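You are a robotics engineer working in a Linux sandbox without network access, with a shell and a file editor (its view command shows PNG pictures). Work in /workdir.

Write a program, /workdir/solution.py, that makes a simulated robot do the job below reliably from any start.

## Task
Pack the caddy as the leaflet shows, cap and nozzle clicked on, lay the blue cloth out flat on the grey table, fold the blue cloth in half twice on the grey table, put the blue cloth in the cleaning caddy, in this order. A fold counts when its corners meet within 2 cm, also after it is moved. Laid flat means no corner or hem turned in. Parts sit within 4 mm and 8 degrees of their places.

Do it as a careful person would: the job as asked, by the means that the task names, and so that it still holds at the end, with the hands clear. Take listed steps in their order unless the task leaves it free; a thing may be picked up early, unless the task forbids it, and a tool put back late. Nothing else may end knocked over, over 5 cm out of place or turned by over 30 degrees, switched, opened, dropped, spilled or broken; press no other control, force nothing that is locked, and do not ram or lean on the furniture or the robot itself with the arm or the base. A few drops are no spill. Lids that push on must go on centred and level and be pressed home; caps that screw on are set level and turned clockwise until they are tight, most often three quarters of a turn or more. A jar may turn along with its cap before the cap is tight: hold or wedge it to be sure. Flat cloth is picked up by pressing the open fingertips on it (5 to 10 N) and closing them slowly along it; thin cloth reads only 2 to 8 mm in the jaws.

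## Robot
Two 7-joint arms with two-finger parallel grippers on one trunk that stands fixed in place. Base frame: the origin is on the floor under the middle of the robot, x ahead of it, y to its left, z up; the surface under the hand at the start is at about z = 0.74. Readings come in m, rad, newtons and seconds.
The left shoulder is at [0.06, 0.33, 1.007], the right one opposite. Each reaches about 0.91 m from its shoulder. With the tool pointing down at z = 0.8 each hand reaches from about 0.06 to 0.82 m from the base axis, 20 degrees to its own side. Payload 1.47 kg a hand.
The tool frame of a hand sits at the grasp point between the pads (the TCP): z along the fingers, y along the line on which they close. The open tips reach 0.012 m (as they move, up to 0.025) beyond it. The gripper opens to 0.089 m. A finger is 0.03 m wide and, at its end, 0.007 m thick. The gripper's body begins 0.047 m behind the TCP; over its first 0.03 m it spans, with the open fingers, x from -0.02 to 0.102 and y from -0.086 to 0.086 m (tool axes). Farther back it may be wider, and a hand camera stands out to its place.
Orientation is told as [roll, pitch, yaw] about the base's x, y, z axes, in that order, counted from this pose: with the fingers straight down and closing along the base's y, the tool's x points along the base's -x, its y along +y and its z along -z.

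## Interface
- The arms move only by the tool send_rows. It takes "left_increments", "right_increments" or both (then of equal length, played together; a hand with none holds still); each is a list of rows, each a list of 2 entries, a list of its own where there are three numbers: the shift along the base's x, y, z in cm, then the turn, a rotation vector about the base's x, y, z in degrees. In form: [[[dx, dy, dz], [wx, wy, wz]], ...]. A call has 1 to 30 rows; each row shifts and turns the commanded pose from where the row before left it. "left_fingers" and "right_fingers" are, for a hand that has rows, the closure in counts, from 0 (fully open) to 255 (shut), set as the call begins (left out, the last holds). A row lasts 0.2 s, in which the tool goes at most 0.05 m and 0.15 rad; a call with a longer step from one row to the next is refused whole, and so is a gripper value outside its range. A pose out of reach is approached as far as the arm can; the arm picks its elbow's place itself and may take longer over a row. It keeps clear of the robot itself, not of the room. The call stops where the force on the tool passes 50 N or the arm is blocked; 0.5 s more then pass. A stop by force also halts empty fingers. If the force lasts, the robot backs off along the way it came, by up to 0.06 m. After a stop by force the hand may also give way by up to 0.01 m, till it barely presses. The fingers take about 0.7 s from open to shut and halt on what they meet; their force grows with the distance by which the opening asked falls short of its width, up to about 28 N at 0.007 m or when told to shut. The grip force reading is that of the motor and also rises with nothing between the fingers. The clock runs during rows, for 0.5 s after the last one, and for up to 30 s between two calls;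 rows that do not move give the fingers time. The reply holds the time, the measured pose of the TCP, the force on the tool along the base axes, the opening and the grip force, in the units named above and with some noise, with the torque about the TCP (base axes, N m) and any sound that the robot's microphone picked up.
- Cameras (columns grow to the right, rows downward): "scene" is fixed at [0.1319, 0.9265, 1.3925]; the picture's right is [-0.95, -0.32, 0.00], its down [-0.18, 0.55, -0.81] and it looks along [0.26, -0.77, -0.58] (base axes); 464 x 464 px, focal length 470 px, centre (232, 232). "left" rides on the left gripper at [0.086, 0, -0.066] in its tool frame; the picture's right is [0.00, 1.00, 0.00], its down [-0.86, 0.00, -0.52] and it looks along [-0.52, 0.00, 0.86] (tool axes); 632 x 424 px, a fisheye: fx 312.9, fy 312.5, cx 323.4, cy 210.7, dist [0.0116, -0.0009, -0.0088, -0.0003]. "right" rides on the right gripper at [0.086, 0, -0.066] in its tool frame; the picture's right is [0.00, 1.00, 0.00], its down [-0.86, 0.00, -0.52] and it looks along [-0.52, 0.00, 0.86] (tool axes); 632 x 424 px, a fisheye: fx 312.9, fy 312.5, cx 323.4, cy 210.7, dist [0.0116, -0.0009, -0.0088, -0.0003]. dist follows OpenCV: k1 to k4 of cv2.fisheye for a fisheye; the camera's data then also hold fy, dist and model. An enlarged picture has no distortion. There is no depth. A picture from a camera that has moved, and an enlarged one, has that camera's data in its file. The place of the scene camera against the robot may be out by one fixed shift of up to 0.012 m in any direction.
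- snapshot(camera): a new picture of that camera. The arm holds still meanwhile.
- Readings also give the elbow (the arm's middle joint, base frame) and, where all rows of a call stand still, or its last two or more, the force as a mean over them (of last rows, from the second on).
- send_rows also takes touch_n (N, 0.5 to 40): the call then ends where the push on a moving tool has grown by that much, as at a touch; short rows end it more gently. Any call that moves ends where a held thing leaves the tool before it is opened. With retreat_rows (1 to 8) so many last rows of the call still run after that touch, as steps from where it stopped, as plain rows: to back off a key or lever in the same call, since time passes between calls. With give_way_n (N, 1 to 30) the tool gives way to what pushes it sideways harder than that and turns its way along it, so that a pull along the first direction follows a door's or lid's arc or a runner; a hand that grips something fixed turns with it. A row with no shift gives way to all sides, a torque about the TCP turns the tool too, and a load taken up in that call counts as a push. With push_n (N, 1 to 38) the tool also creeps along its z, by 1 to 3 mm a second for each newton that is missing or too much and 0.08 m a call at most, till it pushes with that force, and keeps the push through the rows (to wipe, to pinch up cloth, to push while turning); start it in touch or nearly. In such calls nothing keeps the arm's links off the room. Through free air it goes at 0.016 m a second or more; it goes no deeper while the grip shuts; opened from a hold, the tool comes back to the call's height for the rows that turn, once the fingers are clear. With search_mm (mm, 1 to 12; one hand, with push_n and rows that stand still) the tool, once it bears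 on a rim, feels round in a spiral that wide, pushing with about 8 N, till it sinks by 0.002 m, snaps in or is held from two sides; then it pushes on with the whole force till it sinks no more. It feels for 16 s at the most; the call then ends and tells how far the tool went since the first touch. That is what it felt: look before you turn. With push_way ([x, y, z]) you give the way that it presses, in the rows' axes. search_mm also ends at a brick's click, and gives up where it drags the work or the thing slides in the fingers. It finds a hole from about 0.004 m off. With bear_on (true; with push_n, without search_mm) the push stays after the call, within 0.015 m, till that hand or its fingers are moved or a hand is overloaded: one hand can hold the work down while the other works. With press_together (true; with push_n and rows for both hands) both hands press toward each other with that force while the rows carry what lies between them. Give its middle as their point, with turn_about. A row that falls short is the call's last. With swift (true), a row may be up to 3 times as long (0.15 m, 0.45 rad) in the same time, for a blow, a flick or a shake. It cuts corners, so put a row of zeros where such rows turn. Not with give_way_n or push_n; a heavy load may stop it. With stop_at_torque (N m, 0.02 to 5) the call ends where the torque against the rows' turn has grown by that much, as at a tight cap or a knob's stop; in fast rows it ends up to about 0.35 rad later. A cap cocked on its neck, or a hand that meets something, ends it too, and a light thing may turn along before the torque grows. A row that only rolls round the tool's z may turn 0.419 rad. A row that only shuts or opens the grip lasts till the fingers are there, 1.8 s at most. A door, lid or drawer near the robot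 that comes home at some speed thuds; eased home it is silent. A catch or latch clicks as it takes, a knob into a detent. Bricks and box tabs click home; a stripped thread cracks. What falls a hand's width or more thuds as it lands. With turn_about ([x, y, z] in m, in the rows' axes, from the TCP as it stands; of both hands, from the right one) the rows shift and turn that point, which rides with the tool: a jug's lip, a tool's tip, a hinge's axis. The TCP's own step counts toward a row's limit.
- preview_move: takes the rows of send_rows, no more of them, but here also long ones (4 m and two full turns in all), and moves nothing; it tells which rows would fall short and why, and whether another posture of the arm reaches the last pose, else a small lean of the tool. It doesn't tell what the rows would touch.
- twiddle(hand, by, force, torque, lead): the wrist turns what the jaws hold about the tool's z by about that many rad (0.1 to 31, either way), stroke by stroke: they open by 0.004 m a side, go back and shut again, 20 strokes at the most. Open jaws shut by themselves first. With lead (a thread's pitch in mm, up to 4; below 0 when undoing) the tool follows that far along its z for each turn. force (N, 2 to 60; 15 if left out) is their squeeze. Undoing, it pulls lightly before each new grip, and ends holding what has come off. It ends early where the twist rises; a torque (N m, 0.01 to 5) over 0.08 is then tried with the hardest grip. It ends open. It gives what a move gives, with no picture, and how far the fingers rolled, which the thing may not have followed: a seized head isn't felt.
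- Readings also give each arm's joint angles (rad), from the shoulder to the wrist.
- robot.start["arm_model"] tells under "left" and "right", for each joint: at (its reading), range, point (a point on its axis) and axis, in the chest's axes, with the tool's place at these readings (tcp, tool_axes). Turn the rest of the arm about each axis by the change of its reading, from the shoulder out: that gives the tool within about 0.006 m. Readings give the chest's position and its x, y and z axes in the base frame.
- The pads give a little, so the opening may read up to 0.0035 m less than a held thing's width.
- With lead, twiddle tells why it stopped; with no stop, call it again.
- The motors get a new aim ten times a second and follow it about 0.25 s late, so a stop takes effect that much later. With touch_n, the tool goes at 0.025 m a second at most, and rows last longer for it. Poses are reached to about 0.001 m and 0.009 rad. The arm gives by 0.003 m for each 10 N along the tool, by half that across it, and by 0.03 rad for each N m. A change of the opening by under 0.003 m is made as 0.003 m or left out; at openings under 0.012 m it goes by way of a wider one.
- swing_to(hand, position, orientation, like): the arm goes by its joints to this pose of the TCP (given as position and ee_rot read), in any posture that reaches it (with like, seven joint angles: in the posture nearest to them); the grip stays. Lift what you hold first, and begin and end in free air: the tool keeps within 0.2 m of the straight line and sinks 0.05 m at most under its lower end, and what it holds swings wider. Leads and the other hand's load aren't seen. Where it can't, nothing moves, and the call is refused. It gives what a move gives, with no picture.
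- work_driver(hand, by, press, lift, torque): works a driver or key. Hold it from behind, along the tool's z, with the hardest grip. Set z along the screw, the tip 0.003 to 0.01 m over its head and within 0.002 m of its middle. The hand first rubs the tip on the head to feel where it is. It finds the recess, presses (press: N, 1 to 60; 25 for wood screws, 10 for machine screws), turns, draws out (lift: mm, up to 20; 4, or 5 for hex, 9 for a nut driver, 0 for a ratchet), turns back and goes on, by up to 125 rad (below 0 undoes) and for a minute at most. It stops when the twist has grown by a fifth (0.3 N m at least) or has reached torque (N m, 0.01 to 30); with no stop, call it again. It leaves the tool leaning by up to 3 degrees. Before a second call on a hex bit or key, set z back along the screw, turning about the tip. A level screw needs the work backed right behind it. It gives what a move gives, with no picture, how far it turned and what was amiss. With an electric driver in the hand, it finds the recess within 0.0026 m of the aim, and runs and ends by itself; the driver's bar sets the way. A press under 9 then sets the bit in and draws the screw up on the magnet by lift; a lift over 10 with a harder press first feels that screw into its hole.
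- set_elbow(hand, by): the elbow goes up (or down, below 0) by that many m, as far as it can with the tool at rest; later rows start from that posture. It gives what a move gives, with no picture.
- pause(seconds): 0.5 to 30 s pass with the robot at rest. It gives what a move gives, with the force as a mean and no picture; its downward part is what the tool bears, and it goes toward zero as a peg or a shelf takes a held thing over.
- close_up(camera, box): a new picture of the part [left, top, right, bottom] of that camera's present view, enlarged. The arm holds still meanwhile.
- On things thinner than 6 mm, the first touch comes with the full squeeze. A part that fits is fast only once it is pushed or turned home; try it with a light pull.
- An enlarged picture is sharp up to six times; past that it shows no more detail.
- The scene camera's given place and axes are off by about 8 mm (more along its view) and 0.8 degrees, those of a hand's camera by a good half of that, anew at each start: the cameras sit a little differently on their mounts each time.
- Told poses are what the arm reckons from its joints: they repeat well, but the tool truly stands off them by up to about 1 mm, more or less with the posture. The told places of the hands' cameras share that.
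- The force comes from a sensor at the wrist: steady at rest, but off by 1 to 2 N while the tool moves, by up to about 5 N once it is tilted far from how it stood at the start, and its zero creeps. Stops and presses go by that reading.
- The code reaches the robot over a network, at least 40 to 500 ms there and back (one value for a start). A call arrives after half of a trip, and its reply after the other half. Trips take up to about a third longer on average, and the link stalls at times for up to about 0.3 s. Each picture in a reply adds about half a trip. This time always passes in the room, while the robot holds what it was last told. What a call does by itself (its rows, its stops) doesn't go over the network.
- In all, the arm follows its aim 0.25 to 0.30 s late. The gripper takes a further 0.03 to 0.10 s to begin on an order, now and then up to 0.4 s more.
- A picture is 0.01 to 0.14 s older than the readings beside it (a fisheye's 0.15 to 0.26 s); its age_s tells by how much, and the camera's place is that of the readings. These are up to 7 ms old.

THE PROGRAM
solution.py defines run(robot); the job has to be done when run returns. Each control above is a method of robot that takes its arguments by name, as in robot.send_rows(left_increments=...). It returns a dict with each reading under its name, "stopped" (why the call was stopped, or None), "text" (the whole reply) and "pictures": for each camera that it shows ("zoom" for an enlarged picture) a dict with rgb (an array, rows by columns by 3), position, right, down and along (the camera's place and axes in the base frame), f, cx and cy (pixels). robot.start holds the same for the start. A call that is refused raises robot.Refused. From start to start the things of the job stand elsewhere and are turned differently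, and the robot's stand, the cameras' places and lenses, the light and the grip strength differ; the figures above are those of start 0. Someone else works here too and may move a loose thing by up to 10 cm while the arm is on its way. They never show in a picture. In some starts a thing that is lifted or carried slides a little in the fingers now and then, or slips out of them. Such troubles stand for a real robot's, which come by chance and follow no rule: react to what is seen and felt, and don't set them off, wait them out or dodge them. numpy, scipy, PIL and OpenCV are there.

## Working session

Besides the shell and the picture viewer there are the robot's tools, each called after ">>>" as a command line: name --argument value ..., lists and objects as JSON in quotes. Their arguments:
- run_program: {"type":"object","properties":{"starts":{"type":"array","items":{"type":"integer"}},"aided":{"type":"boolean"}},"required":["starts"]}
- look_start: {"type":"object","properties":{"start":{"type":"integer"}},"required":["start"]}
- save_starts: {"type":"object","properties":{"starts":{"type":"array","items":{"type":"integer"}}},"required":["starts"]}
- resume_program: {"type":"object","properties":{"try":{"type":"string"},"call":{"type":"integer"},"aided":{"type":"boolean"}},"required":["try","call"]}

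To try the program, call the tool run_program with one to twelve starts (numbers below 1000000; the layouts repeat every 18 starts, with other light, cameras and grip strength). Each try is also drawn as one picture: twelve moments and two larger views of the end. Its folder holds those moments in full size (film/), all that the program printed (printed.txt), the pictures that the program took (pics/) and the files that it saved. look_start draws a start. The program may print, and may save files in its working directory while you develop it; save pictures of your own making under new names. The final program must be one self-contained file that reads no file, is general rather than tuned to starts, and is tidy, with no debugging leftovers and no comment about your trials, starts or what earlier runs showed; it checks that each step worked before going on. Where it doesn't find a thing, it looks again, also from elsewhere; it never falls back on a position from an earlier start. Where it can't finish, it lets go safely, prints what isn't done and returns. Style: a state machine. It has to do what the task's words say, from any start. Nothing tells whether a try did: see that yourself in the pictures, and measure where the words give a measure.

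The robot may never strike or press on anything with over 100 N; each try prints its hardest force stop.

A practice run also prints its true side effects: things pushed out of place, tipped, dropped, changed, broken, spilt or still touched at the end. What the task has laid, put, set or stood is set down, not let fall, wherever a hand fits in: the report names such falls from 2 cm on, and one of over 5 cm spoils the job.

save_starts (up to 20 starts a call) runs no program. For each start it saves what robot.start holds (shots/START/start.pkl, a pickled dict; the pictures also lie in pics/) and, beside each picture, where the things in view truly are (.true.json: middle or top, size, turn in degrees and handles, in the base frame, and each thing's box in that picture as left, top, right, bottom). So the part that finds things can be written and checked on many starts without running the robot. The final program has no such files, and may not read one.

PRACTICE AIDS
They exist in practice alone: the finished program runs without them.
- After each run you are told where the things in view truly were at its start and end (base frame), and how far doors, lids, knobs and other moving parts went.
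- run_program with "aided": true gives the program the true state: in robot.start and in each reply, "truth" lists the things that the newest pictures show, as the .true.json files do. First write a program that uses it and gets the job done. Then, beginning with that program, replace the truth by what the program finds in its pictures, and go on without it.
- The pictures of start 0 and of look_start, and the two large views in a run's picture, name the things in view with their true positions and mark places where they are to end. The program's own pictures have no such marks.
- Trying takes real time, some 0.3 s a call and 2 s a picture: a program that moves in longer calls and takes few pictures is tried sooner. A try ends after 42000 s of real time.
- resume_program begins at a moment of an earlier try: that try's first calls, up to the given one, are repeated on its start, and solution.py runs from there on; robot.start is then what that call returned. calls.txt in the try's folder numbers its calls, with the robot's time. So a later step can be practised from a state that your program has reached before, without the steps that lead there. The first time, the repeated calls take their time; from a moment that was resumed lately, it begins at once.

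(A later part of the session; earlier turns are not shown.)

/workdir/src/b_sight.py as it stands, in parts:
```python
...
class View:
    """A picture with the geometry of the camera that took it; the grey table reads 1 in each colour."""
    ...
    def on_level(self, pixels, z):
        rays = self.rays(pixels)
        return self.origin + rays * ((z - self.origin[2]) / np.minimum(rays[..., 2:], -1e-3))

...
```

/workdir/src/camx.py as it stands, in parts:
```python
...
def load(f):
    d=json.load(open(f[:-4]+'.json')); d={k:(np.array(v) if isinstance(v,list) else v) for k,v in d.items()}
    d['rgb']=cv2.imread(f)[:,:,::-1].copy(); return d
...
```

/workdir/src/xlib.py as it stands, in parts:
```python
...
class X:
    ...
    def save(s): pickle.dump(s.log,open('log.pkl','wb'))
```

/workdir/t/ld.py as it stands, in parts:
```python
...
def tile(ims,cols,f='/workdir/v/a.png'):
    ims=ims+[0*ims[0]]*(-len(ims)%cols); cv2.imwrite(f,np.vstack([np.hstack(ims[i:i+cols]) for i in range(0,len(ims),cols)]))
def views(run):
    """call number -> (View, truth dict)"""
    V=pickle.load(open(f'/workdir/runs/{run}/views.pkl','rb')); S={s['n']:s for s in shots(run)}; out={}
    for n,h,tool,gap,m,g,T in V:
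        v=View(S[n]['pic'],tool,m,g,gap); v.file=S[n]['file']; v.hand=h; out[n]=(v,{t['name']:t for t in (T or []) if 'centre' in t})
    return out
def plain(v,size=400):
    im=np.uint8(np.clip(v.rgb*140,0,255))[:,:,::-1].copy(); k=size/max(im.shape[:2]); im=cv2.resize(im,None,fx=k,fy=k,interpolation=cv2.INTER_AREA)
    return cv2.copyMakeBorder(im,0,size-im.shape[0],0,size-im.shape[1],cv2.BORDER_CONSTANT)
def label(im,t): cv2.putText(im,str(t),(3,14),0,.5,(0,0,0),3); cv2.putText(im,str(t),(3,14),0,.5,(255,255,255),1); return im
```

```bash
cd /workdir; for s in 18 19 20 21 22 23 24 28 29 31 32 34; do echo "== $s"; grep -E "variant|REP" runs/025_start$s/log.txt | sed -E 's/, /,/g; s/ +/ /g' | cut -c1-170; done
```

```text
== 18
 variant corner 0.088 0.03 0.004 0
 REP pinched gap 6.0 z 0.765 open 0.23 top 44 SPREAD xy 14 3d 34 [[0,6,34],[2,2,24],[2,-9,13],[-2,2,0]] at [ 596 -154 742]
 REP up gap 6.0 z 1.029 open 0.12 top 308 SPREAD xy 14 3d 35 [[0,5,35],[1,2,25],[1,-8,13],[-2,2,0]] at [ 551 -56 1005]
 REP over gap 5.6 z 1.032 open 0.11 top 312 SPREAD xy 26 3d 47 [[9,-9,45],[0,-1,25],[-10,9,16],[1,2,0]] at [ 599 -521 1007]
 REP in gap 5.6 z 0.800 open 0.20 top 83 SPREAD xy 19 3d 44 [[6,-6,44],[1,-3,26],[-9,7,16],[2,1,0]] at [ 428 -348 775]
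 REP released gap 59.5 z 0.880 open 0.22 top 46 SPREAD xy 21 3d 21 [[0,-4,15],[0,3,8],[-10,0,1],[11,2,0]] at [ 423 -342 746]
 REP patted gap 0.0 z 0.878 open 0.22 top 45 SPREAD xy 23 3d 23 [[3,0,3],[-1,2,1],[-13,-2,0],[11,1,0]] at [ 424 -341 746]
 REP end gap 88.8 z 0.988 open 0.22 top 45 SPREAD xy 23 3d 23 [[3,0,3],[-1,2,1],[-13,-2,0],[11,1,0]] at [ 424 -341 746]
== 19
== 20
== 21
== 22
 variant closed 0.08 0.026 0.004 0
 REP pinched gap 8.1 z 0.766 open 0.21 top 45 SPREAD xy 14 3d 23 [[-5,1,1],[1,0,17],[8,-4,18],[-5,3,0]] at [276 -23 741]
 REP up gap 7.5 z 1.032 open 0.11 top 306 SPREAD xy 20 3d 35 [[9,7,8],[-9,-1,20],[-5,-8,33],[5,1,0]] at [277 -11 839]
 REP over gap 6.0 z 1.035 open 0.11 top 308 SPREAD xy 33 3d 41 [[-22,-5,4],[7,-6,15],[10,5,29],[7,6,0]] at [ 666 -211 844]
 REP in gap 6.0 z 0.799 open 0.22 top 74 SPREAD xy 41 3d 41 [[4,-22,0],[2,-3,15],[-8,7,13],[4,19,6]] at [ 546 -245 746]
 REP released gap 60.0 z 0.880 open 0.27 top 31 SPREAD xy 39 3d 39 [[4,-21,0],[1,-3,15],[-9,7,12],[5,18,6]] at [ 545 -245 746]
 REP patted gap 0.0 z 0.878 open 0.27 top 31 SPREAD xy 39 3d 39 [[3,-21,0],[0,-3,15],[-9,7,11],[4,18,6]] at [ 546 -245 746]
 REP end gap 88.8 z 0.988 open 0.27 top 31 SPREAD xy 39 3d 39 [[3,-21,0],[0,-3,15],[-9,7,11],[4,18,6]] at [ 546 -245 746]
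== 23
 variant corner 0.08 0.026 0 1
 REP pinched gap 4.3 z 0.765 open 0.22 top 41 SPREAD xy 13 3d 35 [[-5,-2,20],[3,3,31],[7,4,33],[-4,-4,0]] at [287 -40 741]
 REP up gap 4.3 z 1.033 open 0.11 top 310 SPREAD xy 13 3d 36 [[-6,-2,21],[3,3,33],[6,4,34],[-4,-4,0]] at [ 378 25 1008]
 REP over gap 4.0 z 1.035 open 0.10 top 312 SPREAD xy 7 3d 37 [[3,2,24],[1,-2,36],[-2,-4,37],[-1,3,0]] at [ 393 -492 1007]
 REP in gap 4.0 z 0.800 open 0.20 top 76 SPREAD xy 7 3d 37 [[2,2,24],[0,-2,36],[-2,-4,37],[-2,3,0]] at [ 481 -261 772]
 REP released gap 49.9 z 0.874 open 0.22 top 57 SPREAD xy 14 3d 24 [[8,-1,11],[-1,3,24],[-6,1,20],[-2,-3,0]] at [ 492 -259 746]
 REP patted gap 0.0 z 0.878 open 0.23 top 46 SPREAD xy 14 3d 15 [[7,0,0],[2,2,8],[-7,0,6],[-1,-1,0]] at [ 492 -256 746]
 REP end gap 88.7 z 0.988 open 0.23 top 46 SPREAD xy 14 3d 15 [[7,0,0],[2,2,8],[-7,0,6],[-1,-1,0]] at [ 492 -256 746]
== 24
 variant corner 0.088 0.03 0.004 0
 REP pinched gap 6.4 z 0.765 open 0.22 top 49 SPREAD xy 15 3d 37 [[-3,4,24],[6,-2,0],[3,-7,16],[-5,6,35]] at [578 -63 741]
 REP up gap 6.4 z 1.028 open 0.12 top 306 SPREAD xy 15 3d 40 [[-3,4,27],[6,-2,0],[3,-7,18],[-5,6,38]] at [ 519 27 1001]
 REP over gap 6.0 z 1.032 open 0.11 top 310 SPREAD xy 16 3d 38 [[2,6,27],[0,-7,0],[-5,-7,16],[3,8,36]] at [ 499 -290 1007]
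 REP in gap 6.0 z 0.800 open 0.20 top 78 SPREAD xy 16 3d 40 [[2,6,28],[1,-6,0],[-5,-6,17],[3,8,38]] at [ 394 -508 774]
 REP released gap 60.0 z 0.880 open 0.23 top 46 SPREAD xy 38 3d 42 [[13,-3,13],[-20,12,0],[-7,-3,1],[14,-7,18]] at [ 378 -511 746]
 REP patted gap 0.0 z 0.879 open 0.23 top 42 SPREAD xy 47 3d 48 [[11,-2,2],[-22,13,0],[-10,-2,5],[21,-10,6]] at [ 378 -511 746]
 REP end gap 88.8 z 0.989 open 0.23 top 42 SPREAD xy 47 3d 48 [[11,-2,2],[-22,13,0],[-10,-2,5],[21,-10,6]] at [ 378 -511 746]
== 28
 variant corner 0.07 0.021 0 0
 REP pinched gap 3.6 z 0.765 open 0.23 top 32 SPREAD xy 5 3d 24 [[-2,-1,5],[0,0,12],[3,2,24],[-1,-1,0]] at [283 -59 741]
 REP up gap 3.6 z 1.039 open 0.11 top 306 C [[378,1,281],[379,1,288],[383,3,300],[351,-59,7]]
 REP over gap 3.6 z 1.039 open 0.10 top 306 C [[367,-629,280],[367,-629,288],[364,-632,300],[405,-582,6]]
 REP in gap 3.6 z 0.800 open 0.21 top 68 MISS 98 13 [-79 -47 -35] [-4 -3 12]
 REP released gap 59.6 z 0.880 open 0.23 top 52 MISS 95 10 [-84 -45 0] [-9 6 1]
 REP patted gap 0.0 z 0.877 open 0.22 top 53 MISS 96 13 [-86 -43 0] [-11 7 -3]
 REP end gap 88.7 z 0.989 open 0.22 top 53 MISS 96 13 [-86 -43 0] [-11 7 -3]
== 29
== 31
 variant side 0.06 0.03 0.006 0
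 REP pinched gap 9.1 z 0.770 open 0.23 top 32 SPREAD xy 7 3d 13 [[1,0,1],[-1,1,2],[-4,-1,11],[4,-1,0]] at [266 -48 742]
 REP up gap 8.8 z 1.003 open 0.12 top 266 C [[348,1,233],[347,3,235],[343,1,248],[367,-113,15]]
 REP over gap 8.0 z 1.006 open 0.11 top 268 C [[602,-350,234],[603,-348,237],[600,-343,252],[509,-408,16]]
 REP in gap 8.0 z 0.808 open 0.26 top 71 MISS 132 16 [ 28 -126 -30] [-3 5 15]
 REP released gap 50.4 z 0.879 open 0.28 top 47 MISS 125 8 [ 62 -109 0] [-4 -7 -1]
 REP patted gap 0.0 z 0.878 open 0.29 top 47 MISS 124 4 [ 72 -102 0] [ 0 -4 0]
 REP end gap 88.8 z 0.989 open 0.29 top 47 MISS 124 4 [ 72 -102 0] [ 0 -4 0]
== 32
== 34
 variant corner 0.08 0.026 0 1
 REP pinched gap 12.7 z 0.765 open 0.22 top 41 SPREAD xy 13 3d 27 [[-1,2,2],[2,5,27],[-1,-8,21],[-1,2,0]] at [246 -21 741]
 REP up gap 12.7 z 1.033 open 0.13 top 302 SPREAD xy 13 3d 26 [[-1,2,3],[2,5,26],[-1,-8,19],[-1,2,0]] at [ 336 35 1011]
 REP over gap 12.0 z 1.036 open 0.11 top 306 SPREAD xy 14 3d 28 [[0,-1,9],[2,-8,27],[-4,5,18],[3,2,0]] at [ 463 -591 1015]
 REP in gap 12.0 z 0.799 open 0.20 top 70 SPREAD xy 36 3d 67 [[6,7,37],[10,-1,59],[3,12,50],[-17,-18,0]] at [ 484 -355 746]
 REP released gap 50.0 z 0.875 open 0.22 top 45 SPREAD xy 60 3d 60 [[-3,6,0],[23,9,8],[6,12,13],[-26,-26,0]] at [ 480 -351 746]
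 REP patted gap 0.0 z 0.877 open 0.23 top 42 SPREAD xy 57 3d 57 [[1,4,0],[18,13,3],[3,11,2],[-21,-29,0]] at [ 475 -348 746]
 REP end gap 88.7 z 0.989 open 0.23 top 42 SPREAD xy 57 3d 57 [[1,4,0],[18,13,3],[3,11,2],[-21,-29,0]] at [ 475 -348 746]
```

```bash
cd /workdir; ls runs/025_start23 runs/025_start23/film | head -40; python3 -c "
from PIL import Image
a=Image.open('start0/pics/000_scene.png'); print(a.size)
import glob
f=sorted(glob.glob('runs/025_start23/film/*'))
ims=[Image.open(x).convert('RGB') for x in f]; print([i.size for i in ims])
W=Image.new('RGB',(1400,700)); W.paste(a.convert('RGB').resize((700,700)),(0,0)); b=ims[8]; k=700/max(b.size); W.paste(b.resize((int(b.size[0]*k),int(b.size[1]*k))),(700,0)); W.save('v/a.png')"
```

```text
runs/025_start23:
calls.pkl
calls.txt
film
film.png
log.txt
pics
printed.txt
solution.py
views.pkl

runs/025_start23/film:
00_0s.png
01_23s.png
02_34s.png
03_47s.png
04_65s.png
05_80s.png
06_89s.png
07_101s.png
08_117s.png
09_137s.png
10_153s.png
11_163s.png
(464, 464)
[(640, 400), (640, 400), (640, 400), (640, 400), (640, 400), (640, 400), (640, 400), (640, 400), (640, 400), (640, 400), (640, 400), (640, 400)]
```

View /workdir/v/a.png

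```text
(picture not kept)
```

```bash
cd /workdir; cat t/ld.py; sed -n 1,80p src/b_sight.py
```

```text
import sys,glob,json,pickle,os,time
for _f in sorted(glob.glob('/workdir/src/[a-f]_*.py')):
    if 'old' not in _f: exec(compile(open(_f).read(),_f,'exec'))
np.set_printoptions(precision=4,suppress=True,linewidth=200)
def shots(run):
    calls=[]; last=None
    for c in pickle.load(open(f'/workdir/runs/{run}/calls.pkl','rb')):
        if 'left_position' in c[3]: last=c[3]
        if c[1] in('snapshot','close_up'): calls.append((c[0],c[1],c[2],{**(last or {}),**c[3]}))
    files=[f for f in sorted(glob.glob(f'/workdir/runs/{run}/pics/*.png'),key=lambda f:int(os.path.basename(f).split('_')[0])) if not os.path.basename(f).startswith('000_')]
    out=[]
    for c,f in zip(calls,files):
        d=json.load(open(f[:-4]+'.json')); d['rgb']=cv2.imread(f)[:,:,::-1].copy(); h=c[2]['camera']; r=c[3]
        pose=None if h=='scene' else (np.array(r[h+'_position']),Rotation.from_euler('xyz',r[h+'_ee_rot']).as_matrix()@TOOL_DOWN)
        out.append(dict(pic=d,hand=h,pose=pose,file=f,reading=r,n=c[0],args=c[2]))
    return out
def sample(img,px):
    px=np.asarray(px,np.float32); sh=px.shape[:-1]; p=px.reshape(-1,sh[-1],2)
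    return cv2.remap(img,p[...,0],p[...,1],cv2.INTER_LINEAR,borderMode=cv2.BORDER_REPLICATE).reshape(sh+img.shape[2:])
CAM=np.array([.0864,0,-.066])
def corrected(s,m):
    v=View(s['pic']); R=s['pose'][1]; v.origin=v.origin+R@m[:3]; v.axes=v.axes@turn(R@m[3:6]).T
    if len(m)>6: v.focal=v.focal*(1+m[6])
    return v

def calibrated(run,cache={}):
    S=shots(run); out={}
    for h in HANDS:
        own=[s for s in S if s['hand']==h]; grey=table_grey(View(own[0]['pic']))
        m0=rough_mount(View(own[0]['pic'],own[0]['pose'],grey=grey)); m,met=fine_mount([s['pic'] for s in own[3:5]],own[3]['pose'],m0,grey); out[h]=(m0,m,met,grey)
        for s in own: s['view']=View(s['pic'],s['pose'],m,grey)
    return S,out
NAMES=['screen spray','air blower','spray cap','blower nozzle','keyboard brush']
def partviews(S):
    out={n:[] for n in NAMES}; k=-1
    for s in S[10:]:
        if s['hand']=='right': k+=1
        else: out[NAMES[k]].append(s)
    return out
def load20(st):
    f=f'/workdir/t/c{st}.pkl'; S=shots(f'020_start{st}')
    if not os.path.exists(f): pickle.dump(calibrated(f'020_start{st}')[1],open(f,'wb'))
    o=pickle.load(open(f,'rb'))
    for s in S: s['view']=View(s['pic'],s['pose'],o[s['hand']][1],o[s['hand']][3])
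    return S,pickle.load(open(f'/workdir/runs/020_start{st}/T.pkl','rb'))
PN=dict(zip(NAMES,(SPRAY,BLOWER,CAP,NOZZLE,BRUSH)))
def overlay(v,p,size=500,margin=25):
    im=np.uint8(np.clip(v.rgb*140,0,255))[:,:,::-1].copy(); P,N=p.outline(v); off,fall=edge_offsets(v,p.part.edge_image(v,p.cover(v)),P,N,.0015)
    px=v.pixels(P); a=v.pixels(p.rings()).reshape(-1,2); lo,hi=a.min(0)-margin,a.max(0)+margin; w=(hi-lo).max(); lo=(lo+hi)/2-w/2; k=size/w
    im=cv2.warpAffine(im,np.float32([[k,0,-lo[0]*k],[0,k,-lo[1]*k]]),(size,size))
    for q,o,f in zip(px,off,fall): cv2.circle(im,tuple(np.int32((q-lo)*k+.5)),1,(255,255,255) if abs(o)<.0003 and f>.05 else (255,0,255) if f>.05 else (255,128,0),-1)
    return im
def tile(ims,cols,f='/workdir/v/a.png'):
    ims=ims+[0*ims[0]]*(-len(ims)%cols); cv2.imwrite(f,np.vstack([np.hstack(ims[i:i+cols]) for i in range(0,len(ims),cols)]))
def views(run):
    """call number -> (View, truth dict)"""
    V=pickle.load(open(f'/workdir/runs/{run}/views.pkl','rb')); S={s['n']:s for s in shots(run)}; out={}
    for n,h,tool,gap,m,g,T in V:
        v=View(S[n]['pic'],tool,m,g,gap); v.file=S[n]['file']; v.hand=h; out[n]=(v,{t['name']:t for t in (T or []) if 'centre' in t})
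    return out
def plain(v,size=400):
    im=np.uint8(np.clip(v.rgb*140,0,255))[:,:,::-1].copy(); k=size/max(im.shape[:2]); im=cv2.resize(im,None,fx=k,fy=k,interpolation=cv2.INTER_AREA)
    return cv2.copyMakeBorder(im,0,size-im.shape[0],0,size-im.shape[1],cv2.BORDER_CONSTANT)
def label(im,t): cv2.putText(im,str(t),(3,14),0,.5,(0,0,0),3); cv2.putText(im,str(t),(3,14),0,.5,(255,255,255),1); return im


# ---------------------------------------------------------------- the cameras

class View:
    """A picture with the geometry of the camera that took it; the grey table reads 1 in each colour."""

    def __init__(self, picture, tool=None, mount=np.zeros(6), grey=np.ones(3), gap=FULL_GAP):
        self.rgb = cv2.GaussianBlur(np.float32(picture["rgb"]), (0, 0), 0.7) / np.float32(grey)
        self.origin = np.array(picture["position"], float)
        self.axes = np.array([picture["right"], picture["down"], picture["along"]], float)
        self.centre = np.array([picture["cx"], picture["cy"]], float)
        self.focal = np.array([picture["f"], picture.get("fy", picture["f"])], float)
        self.fisheye = np.array(picture["dist"], float) if picture.get("model") == "fisheye" else None
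        self.size = np.array(self.rgb.shape[1::-1])
        self.tool, self.gap = tool, gap
        if tool is not None:
            self.origin = self.origin + tool[1] @ mount[:3]
            self.axes = self.axes @ turn(tool[1] @ mount[3:]).T

    def bend(self, theta):
        return theta * np.polyval(np.r_[self.fisheye[::-1], 1.0], theta ** 2)

    def pixels(self, points):
        q = (np.asarray(points, float) - self.origin) @ self.axes.T
        if self.fisheye is None:
            flat = q[..., :2] / np.maximum(q[..., 2:], 1e-3)
        else:
            radius = np.maximum(np.linalg.norm(q[..., :2], axis=-1, keepdims=True), 1e-9)
            flat = q[..., :2] / radius * self.bend(np.minimum(np.arctan2(radius, q[..., 2:]), 1.45))
        return self.centre + self.focal * flat

    def rays(self, pixels):
        flat = (np.asarray(pixels, float) - self.centre) / self.focal
        if self.fisheye is not None:
            radius = np.maximum(np.linalg.norm(flat, axis=-1, keepdims=True), 1e-9)
            theta = radius.copy()
            for _ in range(4):
                theta += radius - self.bend(theta)
            flat = flat / radius * np.tan(np.minimum(theta, 1.5))
        return unit(np.concatenate([flat, np.ones_like(flat[..., :1])], axis=-1) @ self.axes)

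    def on_level(self, pixels, z):
        rays = self.rays(pixels)
        return self.origin + rays * ((z - self.origin[2]) / np.minimum(rays[..., 2:], -1e-3))

    def sample(self, image, points):
        """The image's values where the points appear; not a number outside the picture."""
        pixels = np.float32(self.pixels(points))
        grid = pixels.reshape(-1, pixels.shape[-2], 2)
        values = cv2.remap(np.float32(image), grid[..., 0], grid[..., 1], cv2.INTER_LINEAR,
                           borderMode=cv2.BORDER_CONSTANT, borderValue=[np.nan] * 4)
        return values.reshape(pixels.shape[:-1] + image.shape[2:])

    def grain(self, point):
        """The width of a pixel at that point."""
        return float(np.linalg.norm(point - self.origin) / self.focal[0])

    @cached_property
    def hsv(self):
        return cv2.cvtColor(self.rgb, cv2.COLOR_RGB2HSV)

    def coloured(self, name):
        hue, saturation, value = cv2.split(self.hsv)
        metre = self.focal[0] / max(self.origin[2] - 0.8, 0.08)
        if name == "dark":
            around = cv2.morphologyEx(value, cv2.MORPH_CLOSE, np.ones((int(0.035 * metre),) * 2))
            limit = 0.52 * np.minimum(around, 1.15 * np.median(value[self.on_table | (value > 0.5)]))
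            return (value < limit) & (saturation * value < 0.09) & self.on_table
        if name == "white":
            around = cv2.morphologyEx(value, cv2.MORPH_OPEN, np.ones((int(0.04 * metre),) * 2))
            warm = (hue > 15) & (hue < 65) & (saturation > 0.08) & (value > 0.6)
            return (saturation < 0.24) & (warm | (value > 1.2 * np.maximum(around, 0.85)))
        (low, high), (pale, strong) = COLOURS[name]
        return ((hue - low) % 360 < high - low) & (saturation > pale) & (saturation < strong) & (value > 0.15)

    @cached_property
    def on_table(self):
        """Where the picture looks at the part of the table that the job is done on."""
        coarse = np.dstack(np.meshgrid(*(np.arange(1.5, length, 4) for length in self.size)))
```

```bash
cd /workdir; cat > t/k1.py <<'E'
exec(open('/workdir/t/ld.py').read())
d=json.load(open('start0/pics/000_scene.json')); d['rgb']=cv2.imread('start0/pics/000_scene.png')[:,:,::-1]
v=View(d); k=464/700
for name,px,z in [('plate front L',(463,592),.722),('plate front mid',(500,400),.722),('plate front R',(546,228),.722),('table near L',(418,632),.74),('table near mid',(478,400),.74),('table R',(541,186),.74),('base L',(572,533),.722)]:
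    print(name,v.on_level(np.array(px)*k,z))
V=views('025_start23'); print(sorted(V))
ims=[]
for n in sorted(V)[-8:]:
    vv,T=V[n]; ims.append(label(plain(vv,400),n))
tile(ims,4)
E
python3 t/k1.py
```

```text
plate front L [0.1669 0.4294 0.722 ]
plate front mid [0.1793 0.0834 0.722 ]
plate front R [ 0.1748 -0.5302  0.722 ]
table near L [0.2002 0.5043 0.74  ]
table near mid [0.2082 0.1161 0.74  ]
table R [ 0.2081 -0.7163  0.74  ]
base L [0.0592 0.3066 0.722 ]
[9, 10, 12, 13, 14, 15, 17, 18, 27, 28, 30, 31, 38, 39, 43, 44, 46, 53, 58, 59, 63, 77, 80]
```

View /workdir/v/a.png

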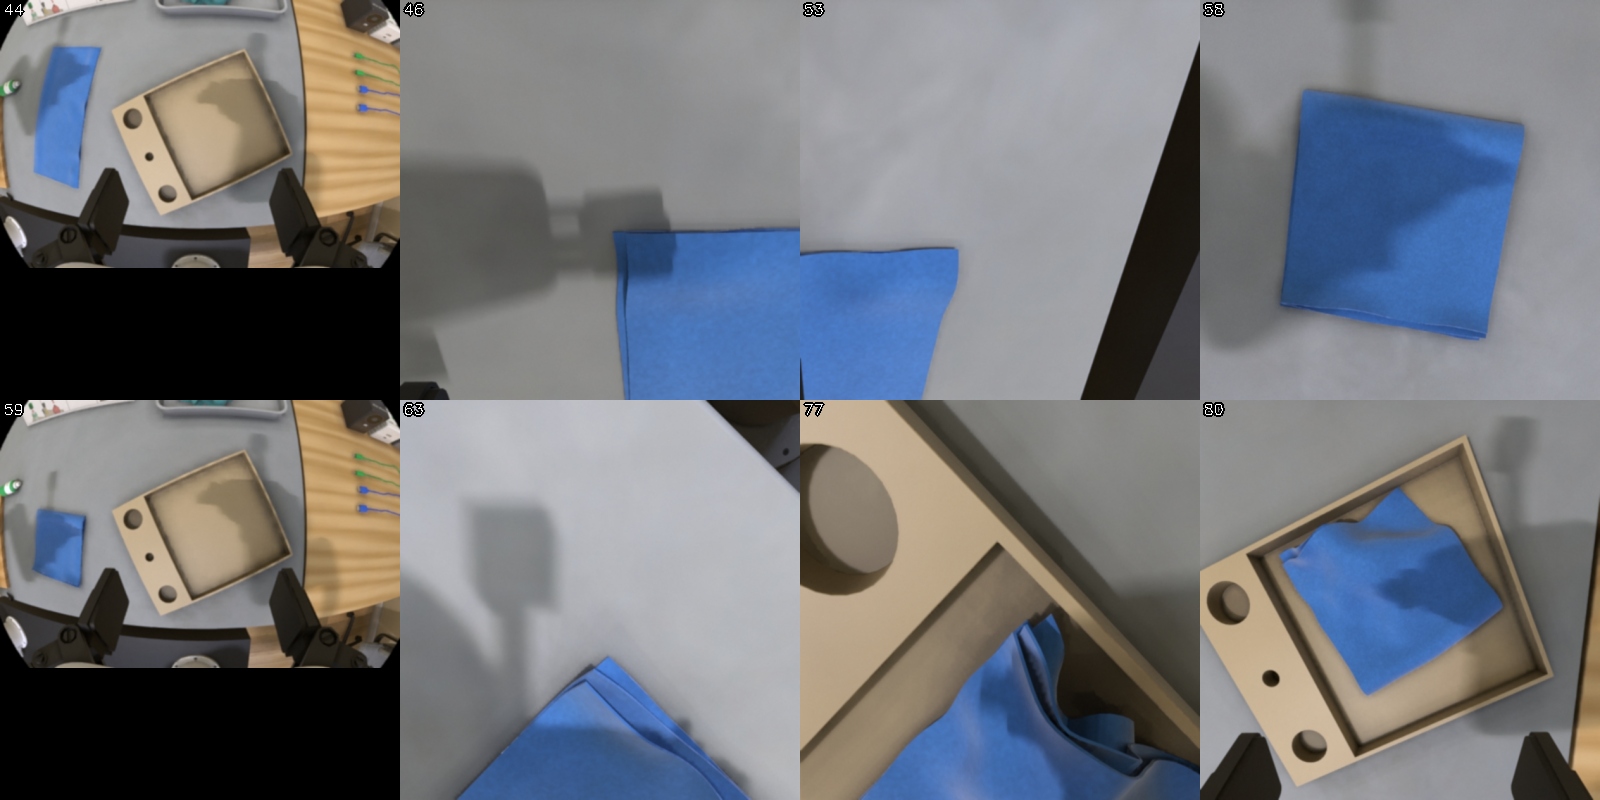

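```bash
cd /workdir; sed -n 80,225p src/b_sight.py; cat src/d_room.py; cat exp/rlib.py; sed -n 55,64p runs/025_start23/calls.txt | cut -c1-150
```

```text
        coarse = np.dstack(np.meshgrid(*(np.arange(1.5, length, 4) for length in self.size)))
        x, y, _ = cv2.split(cv2.resize(np.float32(self.on_level(coarse, TABLE)), tuple(self.size)))
        return (x > NEAR_EDGE + 0.002) & (x < FAR_EDGE) & (np.abs(y) < 0.72)

    @cached_property
    def fingers(self):
        """Where the hand's own fingers and body stand in the picture."""
        mask = np.zeros(self.rgb.shape[:2], np.uint8)
        if self.tool is None:
            return mask > 0
        tip, inner = tip_length(self.gap), self.gap / 2
        boxes = [((inner, inner + 0.009), (tip - 0.042, tip)), ((inner, inner + 0.036), (tip - 0.075, tip - 0.04))]
        for side, (ys, zs) in product((-1, 1), boxes):
            corners = np.array(list(product((-0.016, 0.016), side * np.array(ys), zs)))
            pixels = self.pixels(self.tool[0] + corners @ self.tool[1].T)
            cv2.fillConvexPoly(mask, cv2.convexHull(np.int32(np.clip(pixels, -5000, 5000))), 1)
        return mask > 0


COLOURS = {"green": ((105, 158), (0.17, 1.1)), "red": ((-12, 14), (0.5, 1.1)), "blue": ((203, 235), (0.3, 1.1)),
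           "tan": ((27, 46), (0.2, 0.44)), "wood": ((22, 64), (0.3, 0.75)), "yellow": ((37, 52), (0.72, 1.1))}


def table_grey(view):
    """The colour that the bare table has in a picture taken from above it."""
    rgb = view.rgb[40:260, 120:-120].reshape(-1, 3)
    plain = rgb[(rgb.min(1) > 0.74 * rgb.max(1)) & (rgb.max(1) > 60)]
    chroma = plain / plain.sum(1, keepdims=True)
    off = np.linalg.norm(chroma - np.median(chroma, 0), axis=1)
    return np.median(plain[off <= np.median(off)], 0)


def across_view(view, points, tangents, outward):
    """Normals of edges as the camera sees them, to the side of outward."""
    normals = unit(np.cross(tangents, points - view.origin))
    return normals * np.sign((normals * outward).sum(-1, keepdims=True))


def edge_offsets(view, image, points, normals, reach):
    """How far along each normal the image falls most steeply, and by how much over three pixels."""
    grain = view.grain(points.mean(0))
    count = int(np.clip(2 * reach / grain, 8, 60))
    steps = np.linspace(-reach, reach, count + 1)
    probes = points[:, None] + steps[:, None] * normals[:, None]
    half = max(1.5 * grain, reach / count) * normals[:, None]
    fall = np.nan_to_num(view.sample(image, probes - half) - view.sample(image, probes + half))
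    best = (fall * (1 - 0.4 * (steps / reach) ** 2)).argmax(1)
    rows, inner = np.arange(len(points)), np.clip(best, 1, count - 1)
    before, peak, after = fall[rows, inner - 1], fall[rows, inner], fall[rows, inner + 1]
    fine = np.clip((before - after) / np.minimum(2 * (before - 2 * peak + after), -1e-6), -1, 1)
    return steps[inner] + fine * (steps[1] - steps[0]), np.where(best == inner, peak, 0.0)


def edge_equations(view, image, points, normals, pivot, reach, contrast=0.06):
    """Linear equations for the shift and turn that take a model's edges onto the picture's."""
    offsets, fall = edge_offsets(view, image, points, normals, reach)
    rays = unit(points + offsets[:, None] * normals - view.origin)
    planes = unit(normals - (normals * rays).sum(1, keepdims=True) * rays)
    rows = np.c_[planes, np.cross(points - pivot, planes)]
    return rows, ((view.origin - points) * planes).sum(1), np.clip(fall / contrast - 1, 0, 1)


def robust_solution(rows, misses, trust, scale, prior_rows, prior_misses):
    """Least squares that sets far misses aside; the priors are in units of their own spread."""
    step = np.zeros(rows.shape[1])
    for width in (4, 2, 1, 1, 1):
        weights = trust / (1 + ((misses - rows @ step) / (width * scale)) ** 2) ** 2 / (3 * scale) ** 2
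        step = np.linalg.solve(rows.T @ (weights[:, None] * rows) + prior_rows.T @ prior_rows,
                               rows.T @ (weights * misses) + prior_rows.T @ prior_misses)
    return step, float((trust * (np.abs(misses - rows @ step) < 2 * scale)).mean())


def finger_edges():
    """Points on the open fingers' outline in the tool frame, with the edges' directions and outsides."""
    edges = [((15, 51.7, -3), (15, 51.7, 8), (0, 1, 0)), ((15, 52.8, -26), (15, 52.8, -8), (0, 1, 0)),
             ((15, 47, 11.1), (15, 50.2, 11.1), (0, 0, 1)), ((-11, 44.35, 11.7), (9, 44.35, 11.7), (0, 0, 1)),
             ((-15.1, 44.35, -18), (-15.1, 44.35, 7), (-1, 0, 0))]
    rows = np.concatenate([np.c_[np.linspace(a, b, 10) / 1000, [np.subtract(b, a)] * 10, [n] * 10]
                           for a, b, n in edges])
    return np.split(np.r_[rows, rows * np.tile([1, -1, 1], 3)], 3, axis=1)


def rough_mount(view):
    """The camera's shift on its mount, from where the dark fingers stand in a whole picture."""
    p, R = view.tool
    points, tangents, outward = (a[::2] @ R.T for a in finger_edges())
    band = 0.0012 * across_view(view, p + points, tangents, outward)
    light = np.minimum(view.rgb.max(2), 0.6)
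    shifts = np.array(list(product(np.arange(-0.018, 0.0181, 0.0015), repeat=3)))
    places = p + points - (shifts @ R.T)[:, None]
    contrast = np.nan_to_num(view.sample(light, places + band) - view.sample(light, places - band))
    return np.r_[shifts[np.minimum(contrast, 0.25).sum(1).argmax()], np.zeros(3)]


def fine_mount(pictures, tool, mount, grey):
    """The camera's shift and turn on its mount, from enlarged pictures of the open fingers."""
    p, R = tool
    points, tangents, outward = (a @ R.T for a in finger_edges())
    spread, blur, met = np.r_[[0.02] * 3, [0.007] * 3, 0.0001], 0.0, 0.0
    for reach in (0.003, 0.002, 0.001, 0.0006, 0.0005):
        parts = []
        for picture in pictures:
            view = View(picture, tool, mount, grey)
            normals = across_view(view, p + points, tangents, outward)
            parts.append(edge_equations(view, -view.rgb.max(2), p + points, normals, view.origin, reach))
        rows, misses, trust = (np.concatenate(column) for column in zip(*parts))
        rows = np.c_[-rows[:, :3] @ R, -rows[:, 3:] @ R, np.ones(len(rows))]
        step, met = robust_solution(rows, misses - blur, trust, reach / 8, np.diag(1 / spread),
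                                    -np.r_[mount, blur] / spread)
        mount, blur = mount + step[:6], blur + step[6]
    return mount, met * len(pictures)


class Cameras:
    """The two hand cameras, with what has been learnt about how they sit and what colour they give."""

    def __init__(self, body):
        self.body, self.mounts, self.greys, self.lenses = body, {}, {}, {}

    def calibrate(self, hand):
        """Needs open fingers over the table; gives the whole view that it began with."""
        picture, tool = self.picture(hand), self.body.pose(hand)
        grey = table_grey(View(picture))
        mount = rough_mount(View(picture, tool, grey=grey))
        self.lenses[hand] = View(picture, tool, mount, grey)
        fingers = np.split(tool[0] + finger_edges()[0] @ tool[1].T, 2)
        mount, met = fine_mount([self.picture(hand, finger, 0.004) for finger in fingers], tool, mount, grey)
        self.mounts[hand], self.greys[hand], self.lenses[hand] = mount, grey, View(picture, tool, mount, grey)
        return self.lenses[hand], met

    def picture(self, hand, points=None, margin=0.0):
        """The whole picture, or an enlarged one of those points with a margin round them."""
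        if points is not None:
            lens, (p, R) = self.lenses[hand], self.body.pose(hand)
            points = lens.tool[0] + (np.reshape(points, (-1, 3)) - p) @ R @ lens.tool[1].T
            pixels = np.clip(lens.pixels(points), 0, lens.size)
            half = max(np.ptp(pixels, axis=0).max() / 2 + margin / lens.grain(points.mean(0)), 45)
            if half < lens.size[1] / 2:
                middle = np.clip((pixels.min(0) + pixels.max(0)) / 2, half, lens.size - half)
                box = [int(edge) for edge in np.r_[middle - half, middle - half] + [0, 0, int(2 * half), int(2 * half)]]
                return self.body.call("close_up", camera=hand, box=box)["pictures"]["zoom"]
        return self.body.call("snapshot", camera=hand)["pictures"][hand]

    def look(self, hand, points=None, margin=0.02):
        return View(self.picture(hand, points, margin), self.body.pose(hand), self.mounts[hand], self.greys[hand],
                    self.body.gap(hand))


# ---------------------------------------------------------------- what stands in the way

CELL = 0.0025
GRID = np.dstack([*np.meshgrid(np.arange(440) * CELL - 0.1, np.arange(760) * CELL - 1.0), np.full((760, 440), TABLE)])


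def to_cells(points):
    return (np.asarray(points)[..., :2] - GRID[0, 0, :2]) / CELL


def look_up(image, points):
    cells = np.clip(np.rint(to_cells(points)), 0, np.array(image.shape[::-1]) - 1).astype(int)
    return image[cells[..., 1], cells[..., 0]]


def paint(image, points, value):
    cv2.fillConvexPoly(image, cv2.convexHull(np.int32(16 * to_cells(points).reshape(-1, 2))), float(value), shift=4)
    return image


def widened(image, margin):
    width = 2 * round(margin / CELL) + 1
    shape = cv2.MORPH_ELLIPSE if width < 20 else cv2.MORPH_RECT
    return cv2.dilate(image, cv2.getStructuringElement(shape, (width, width)) if width > 3 else np.ones((3, 3)))


class Room:
    """What stands on the table, as far as it has been seen, and how high it reaches."""

    def __init__(self, shoulders):
        self.slabs, self.parts, self.packed = {}, {}, set()
        self.cloth, self.cloth_top = np.zeros(GRID.shape[:2], bool), TABLE + 0.075
        x, y = GRID[..., 0], GRID[..., 1]
        basket, desk = 0.1 * ((x > 0.69) & (y < -0.2)), 0.2 * ((x > 0.6) & (y < -0.7))
        robot = 0.33 * ((x < 0.03) & (np.abs(y) < 0.4))
        self.fixed = np.float32(TABLE + np.max([basket, desk, robot], axis=0))
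        for shoulder in shoulders:
            paint(self.fixed, shoulder + 0.07 * SPOKES, 0.92)

    def lay(self, laid):
        """Notes a slab's new place; the packed parts go along with the caddy."""
        old = self.slabs.get(laid.slab)
        for part in self.packed if laid.slab is CADDY else ():
            placed = self.parts[part]
            shift = laid.place(old.own(placed.centre)) - placed.centre
            self.parts[part] = placed.moved(shift * [1, 1, 0], turn((laid.yaw - old.yaw) * UP))
        self.slabs[laid.slab] = laid

    def doubt(self, placed):
        """How much it counts against a sighting that it is far from where the part was last seen, or from the board."""
        known = self.parts.get(placed.part, self.slabs.get(BOARD))
        return 0.0 if known is None else 0.6 * min(np.linalg.norm((placed.centre - known.centre)[:2]), 0.4) ** 1.5

    def floors(self):
        """The height of the table and of the wooden things on it."""
        image = np.full(GRID.shape[:2], TABLE, np.float32)
        for slab, laid in self.slabs.items():
            paint(image, laid.place(slab.outline), slab.top)
            for hollow in slab.pockets + [[x, y, 0] + radius * SPOKES for x, y, radius in slab.holes]:
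                paint(image, laid.place(hollow), HOLE_FLOOR)
        return image

    def supports(self, point, radius):
        """The heights that a part near that point may rest at."""
        around = point + radius * np.linspace(0, 1, 7)[:, None, None] * SPOKES
        heights = {round(float(height), 3) for height in np.unique(look_up(self.floors(), around))}
        return sorted(heights | (set(np.arange(TABLE + 0.01, self.cloth_top, 0.02)) if self.on_cloth(point) else set()))

    def on_cloth(self, point):
        return look_up(self.cloth, point + 0.03 * SPOKES).mean() > 0.45

    def bears(self, placed, within):
        """Whether there is something at the right height under the part's weight."""
        foot = placed.centre[2] - placed.part.rise(placed.axis)
        weight = placed.at(placed.part.length * (0.35 if placed.part is NOZZLE else 0.5))
        if placed.part is BRUSH and placed.axis[2] > 0.9 and abs(foot - HOLE_FLOOR) > 0.003:
            return False
        return self.on_cloth(weight) or bool((np.abs(np.array(self.supports(weight, within)) - foot) < 0.003).any())

    def heights(self, but=(), leaflet_from=0.74, with_cloth=True):
        leaflet = TABLE + np.clip(1.4 * (GRID[..., 0] - leaflet_from), 0, 0.3) * (GRID[..., 1] < 0.27)
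        inward = CELL * cv2.distanceTransform(np.uint8(self.cloth), cv2.DIST_L2, 5)
        cloth = np.minimum(TABLE + 0.004 * self.cloth + 1.5 * inward, self.cloth_top if with_cloth else TABLE)
        image = np.float32(np.max([self.floors(), self.fixed, leaflet, cloth], axis=0))
        for slab, laid in self.slabs.items():
            if slab.pegs:
                paint(image, min(laid.place(slab.pegs), key=lambda peg: peg[0]) + 0.004 * SPOKES, slab.top + 0.009)
        for rings in (placed.rings() for part, placed in self.parts.items() if part not in but):
            for pair in zip(rings, rings[1:]):
                image = np.maximum(image, paint(np.zeros_like(image), np.array(pair), np.max(pair, axis=(0, 1))[2]))
        return image

    def hides(self, view, but=None):
        """Where the packed parts stand in a picture."""
        covers = [self.parts[part].cover(view) for part in self.packed if part is not but]
        width = 2 * round(0.002 / view.grain(view.on_level(view.size / 2, TABLE))) + 1
        return cv2.dilate(np.uint8(np.any(covers + [0 * view.fingers], axis=0)), np.ones((width, width))) > 0

    def see_cloth(self, view):
        level = GRID + 0.015 * UP
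        shown = view.sample(view.fingers, level) < 0.5
        blue = np.uint8(view.sample(view.coloured("blue") & view.on_table, level) > 0.5)
        self.cloth[shown] = cv2.morphologyEx(blue, cv2.MORPH_OPEN, np.ones((3, 3)))[shown] > 0


def box_points(xs, ys, zs, spacing):
    return np.array(list(product(*(np.linspace(a, b, int(abs(b - a) / spacing) + 2) for a, b in (xs, ys, zs)))))


def hand_shape(narrow, wide):
    """Points on the fingers and on the rest of the hand, in the tool frame, over a range of openings."""
    tip, inner, outer = tip_length(narrow), narrow / 2, wide / 2
    fingers = box_points((-0.015, 0.015), (inner, outer + 0.0075), (tip - 0.04, tip), 0.009)
    rest = np.r_[box_points((-0.02, 0.02), (outer, outer + 0.042), (-0.075, tip - 0.046), 0.02),
                 box_points((-0.02, 0.102), (0.0, 0.025), (-0.09, -0.047), 0.024),
                 box_points((-0.038, 0.038), (0.0, 0.05), (-0.15, -0.08), 0.026),
                 box_points((-0.042, 0.042), (0.0, 0.04), (-0.29, -0.17), 0.03)]
    return tuple(np.r_[points, points * [1, -1, 1]] for points in (fingers, rest))


class Obstacles:
    """Heights round the table, widened by several margins, and how far a hand keeps above them."""

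    def __init__(self, heights):
        self.maps = {margin: widened(heights, margin) for margin in (0.0025, 0.008, 0.02, 0.045)}

    def above(self, points, margin):
        return (points[..., 2] - look_up(self.maps[margin], points)).min(-1)

    def clearance(self, p, R, points, margin):
        """For each pose, the least height over the obstacles of points that ride with the tool."""
        return self.above(p[:, None] + points @ R.transpose(0, 2, 1), margin)

    def arm_clearance(self, arm, q):
        """The least height over the obstacles of the forearm and of the wrist with its motors."""
        _, _, joints, axes = arm.forward(np.nan_to_num(q))
        wrist, across = joints[:, 5], 0.08 * axes[:, 5]
        ends = (joints[:, 3], wrist), (joints[:, 6] - 0.06 * axes[:, 6], wrist), (wrist - across, wrist + across)
        return self.above(np.concatenate([np.linspace(*pair, 4, axis=1) for pair in ends], axis=1), 0.045) - 0.055
def resume(robot):
    b=B[0]=Body(robot); _LAST[0]=robot.start; return b
def tip_pic(h,half=90,dy=0):
    B[0].call('close_up',camera=h,box=[323-half,300-half+dy,323+half,300+half+dy])
def two(tag,idx):
    C=np.array(truth('blue cloth')['own_corners']); say(tag,'t=%.1f'%B[0].reading['time_s'],*[mm(C[i]-[0,0,.74]) for i in idx],'top',mm(truth('blue cloth')['top_z']-.74),*['%s %s g%d Fz%.1f'%(h[0],mm(B[0].at(h)-[0,0,.74]),1000*B[0].gap(h),B[0].force(h)[2]) for h in WATCH]); return C
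WATCH=['left']
def tip_len(g): return .0255-.0544+np.sqrt(.055**2-(g/2-.008)**2)
def tcp_for(tip,R,g,side):
    """TCP that puts the pad's lower edge of the finger on that side (unit vector) at tip"""
    y=R[:,1]*np.sign(R[:,1]@side); return tip-R[:,2]*tip_len(g)-y*g/2
def tip_of(h,side):
    p,R=B[0].pose(h); g=B[0].gap(h); y=R[:,1]*np.sign(R[:,1]@side); return p+R[:,2]*tip_len(g)+y*g/2
def soft_pinch(hem,out,cam,g=.046,lean=5,stack=.004,final=.006,pic=None,off=.006):
    """hem: {hand: point on outermost hem}"""
    b=B[0]; hs=list(hem); R={h:leaning(tool_axes(azimuth_of(cam[h])),out,lean) for h in hs}
    P={h:tcp_for(at_height(hem[h]+off*out,.7406),R[h],g,out) for h in hs}
    go({h:b.crossing(h,P[h]+.06*UP,R[h]) for h in hs},gaps={h:g for h in hs})
    go({h:[(P[h]+.008*UP,None)] for h in hs})
    for h in hs: go({h:[(P[h]-.006*UP,None)]},.005,touch_n=1.5)
    z={h:tip_of(h,out)[2] for h in hs}; anchor={h:tip_of(h,-out) for h in hs}; say('touch z',mm(np.array(list(z.values()))*10-7.4))
    if pic: pic('touch')
    for gk,up in((g-.012,0),(g-.024,0),(g-.033,.002),(final,.003)):
        T={h:tcp_for(anchor[h],R[h],gk,-out) for h in hs}
        for h in hs: T[h][2]=tcp_for(at_height(anchor[h],z[h]+up),R[h],gk,out)[2]
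        go({h:[(T[h],None)] for h in hs},gaps={h:gk for h in hs})
        if pic: pic('g%d'%(1000*gk))
    return anchor
55 110.2 s send_rows
56 111.2 s send_rows
57 117.0 s send_rows
58 117.1 s close_up
59 117.2 s snapshot
60 121.5 s send_rows
61 128.1 s send_rows
62 130.3 s send_rows
63 130.4 s close_up
64 132.1 s send_rows
```

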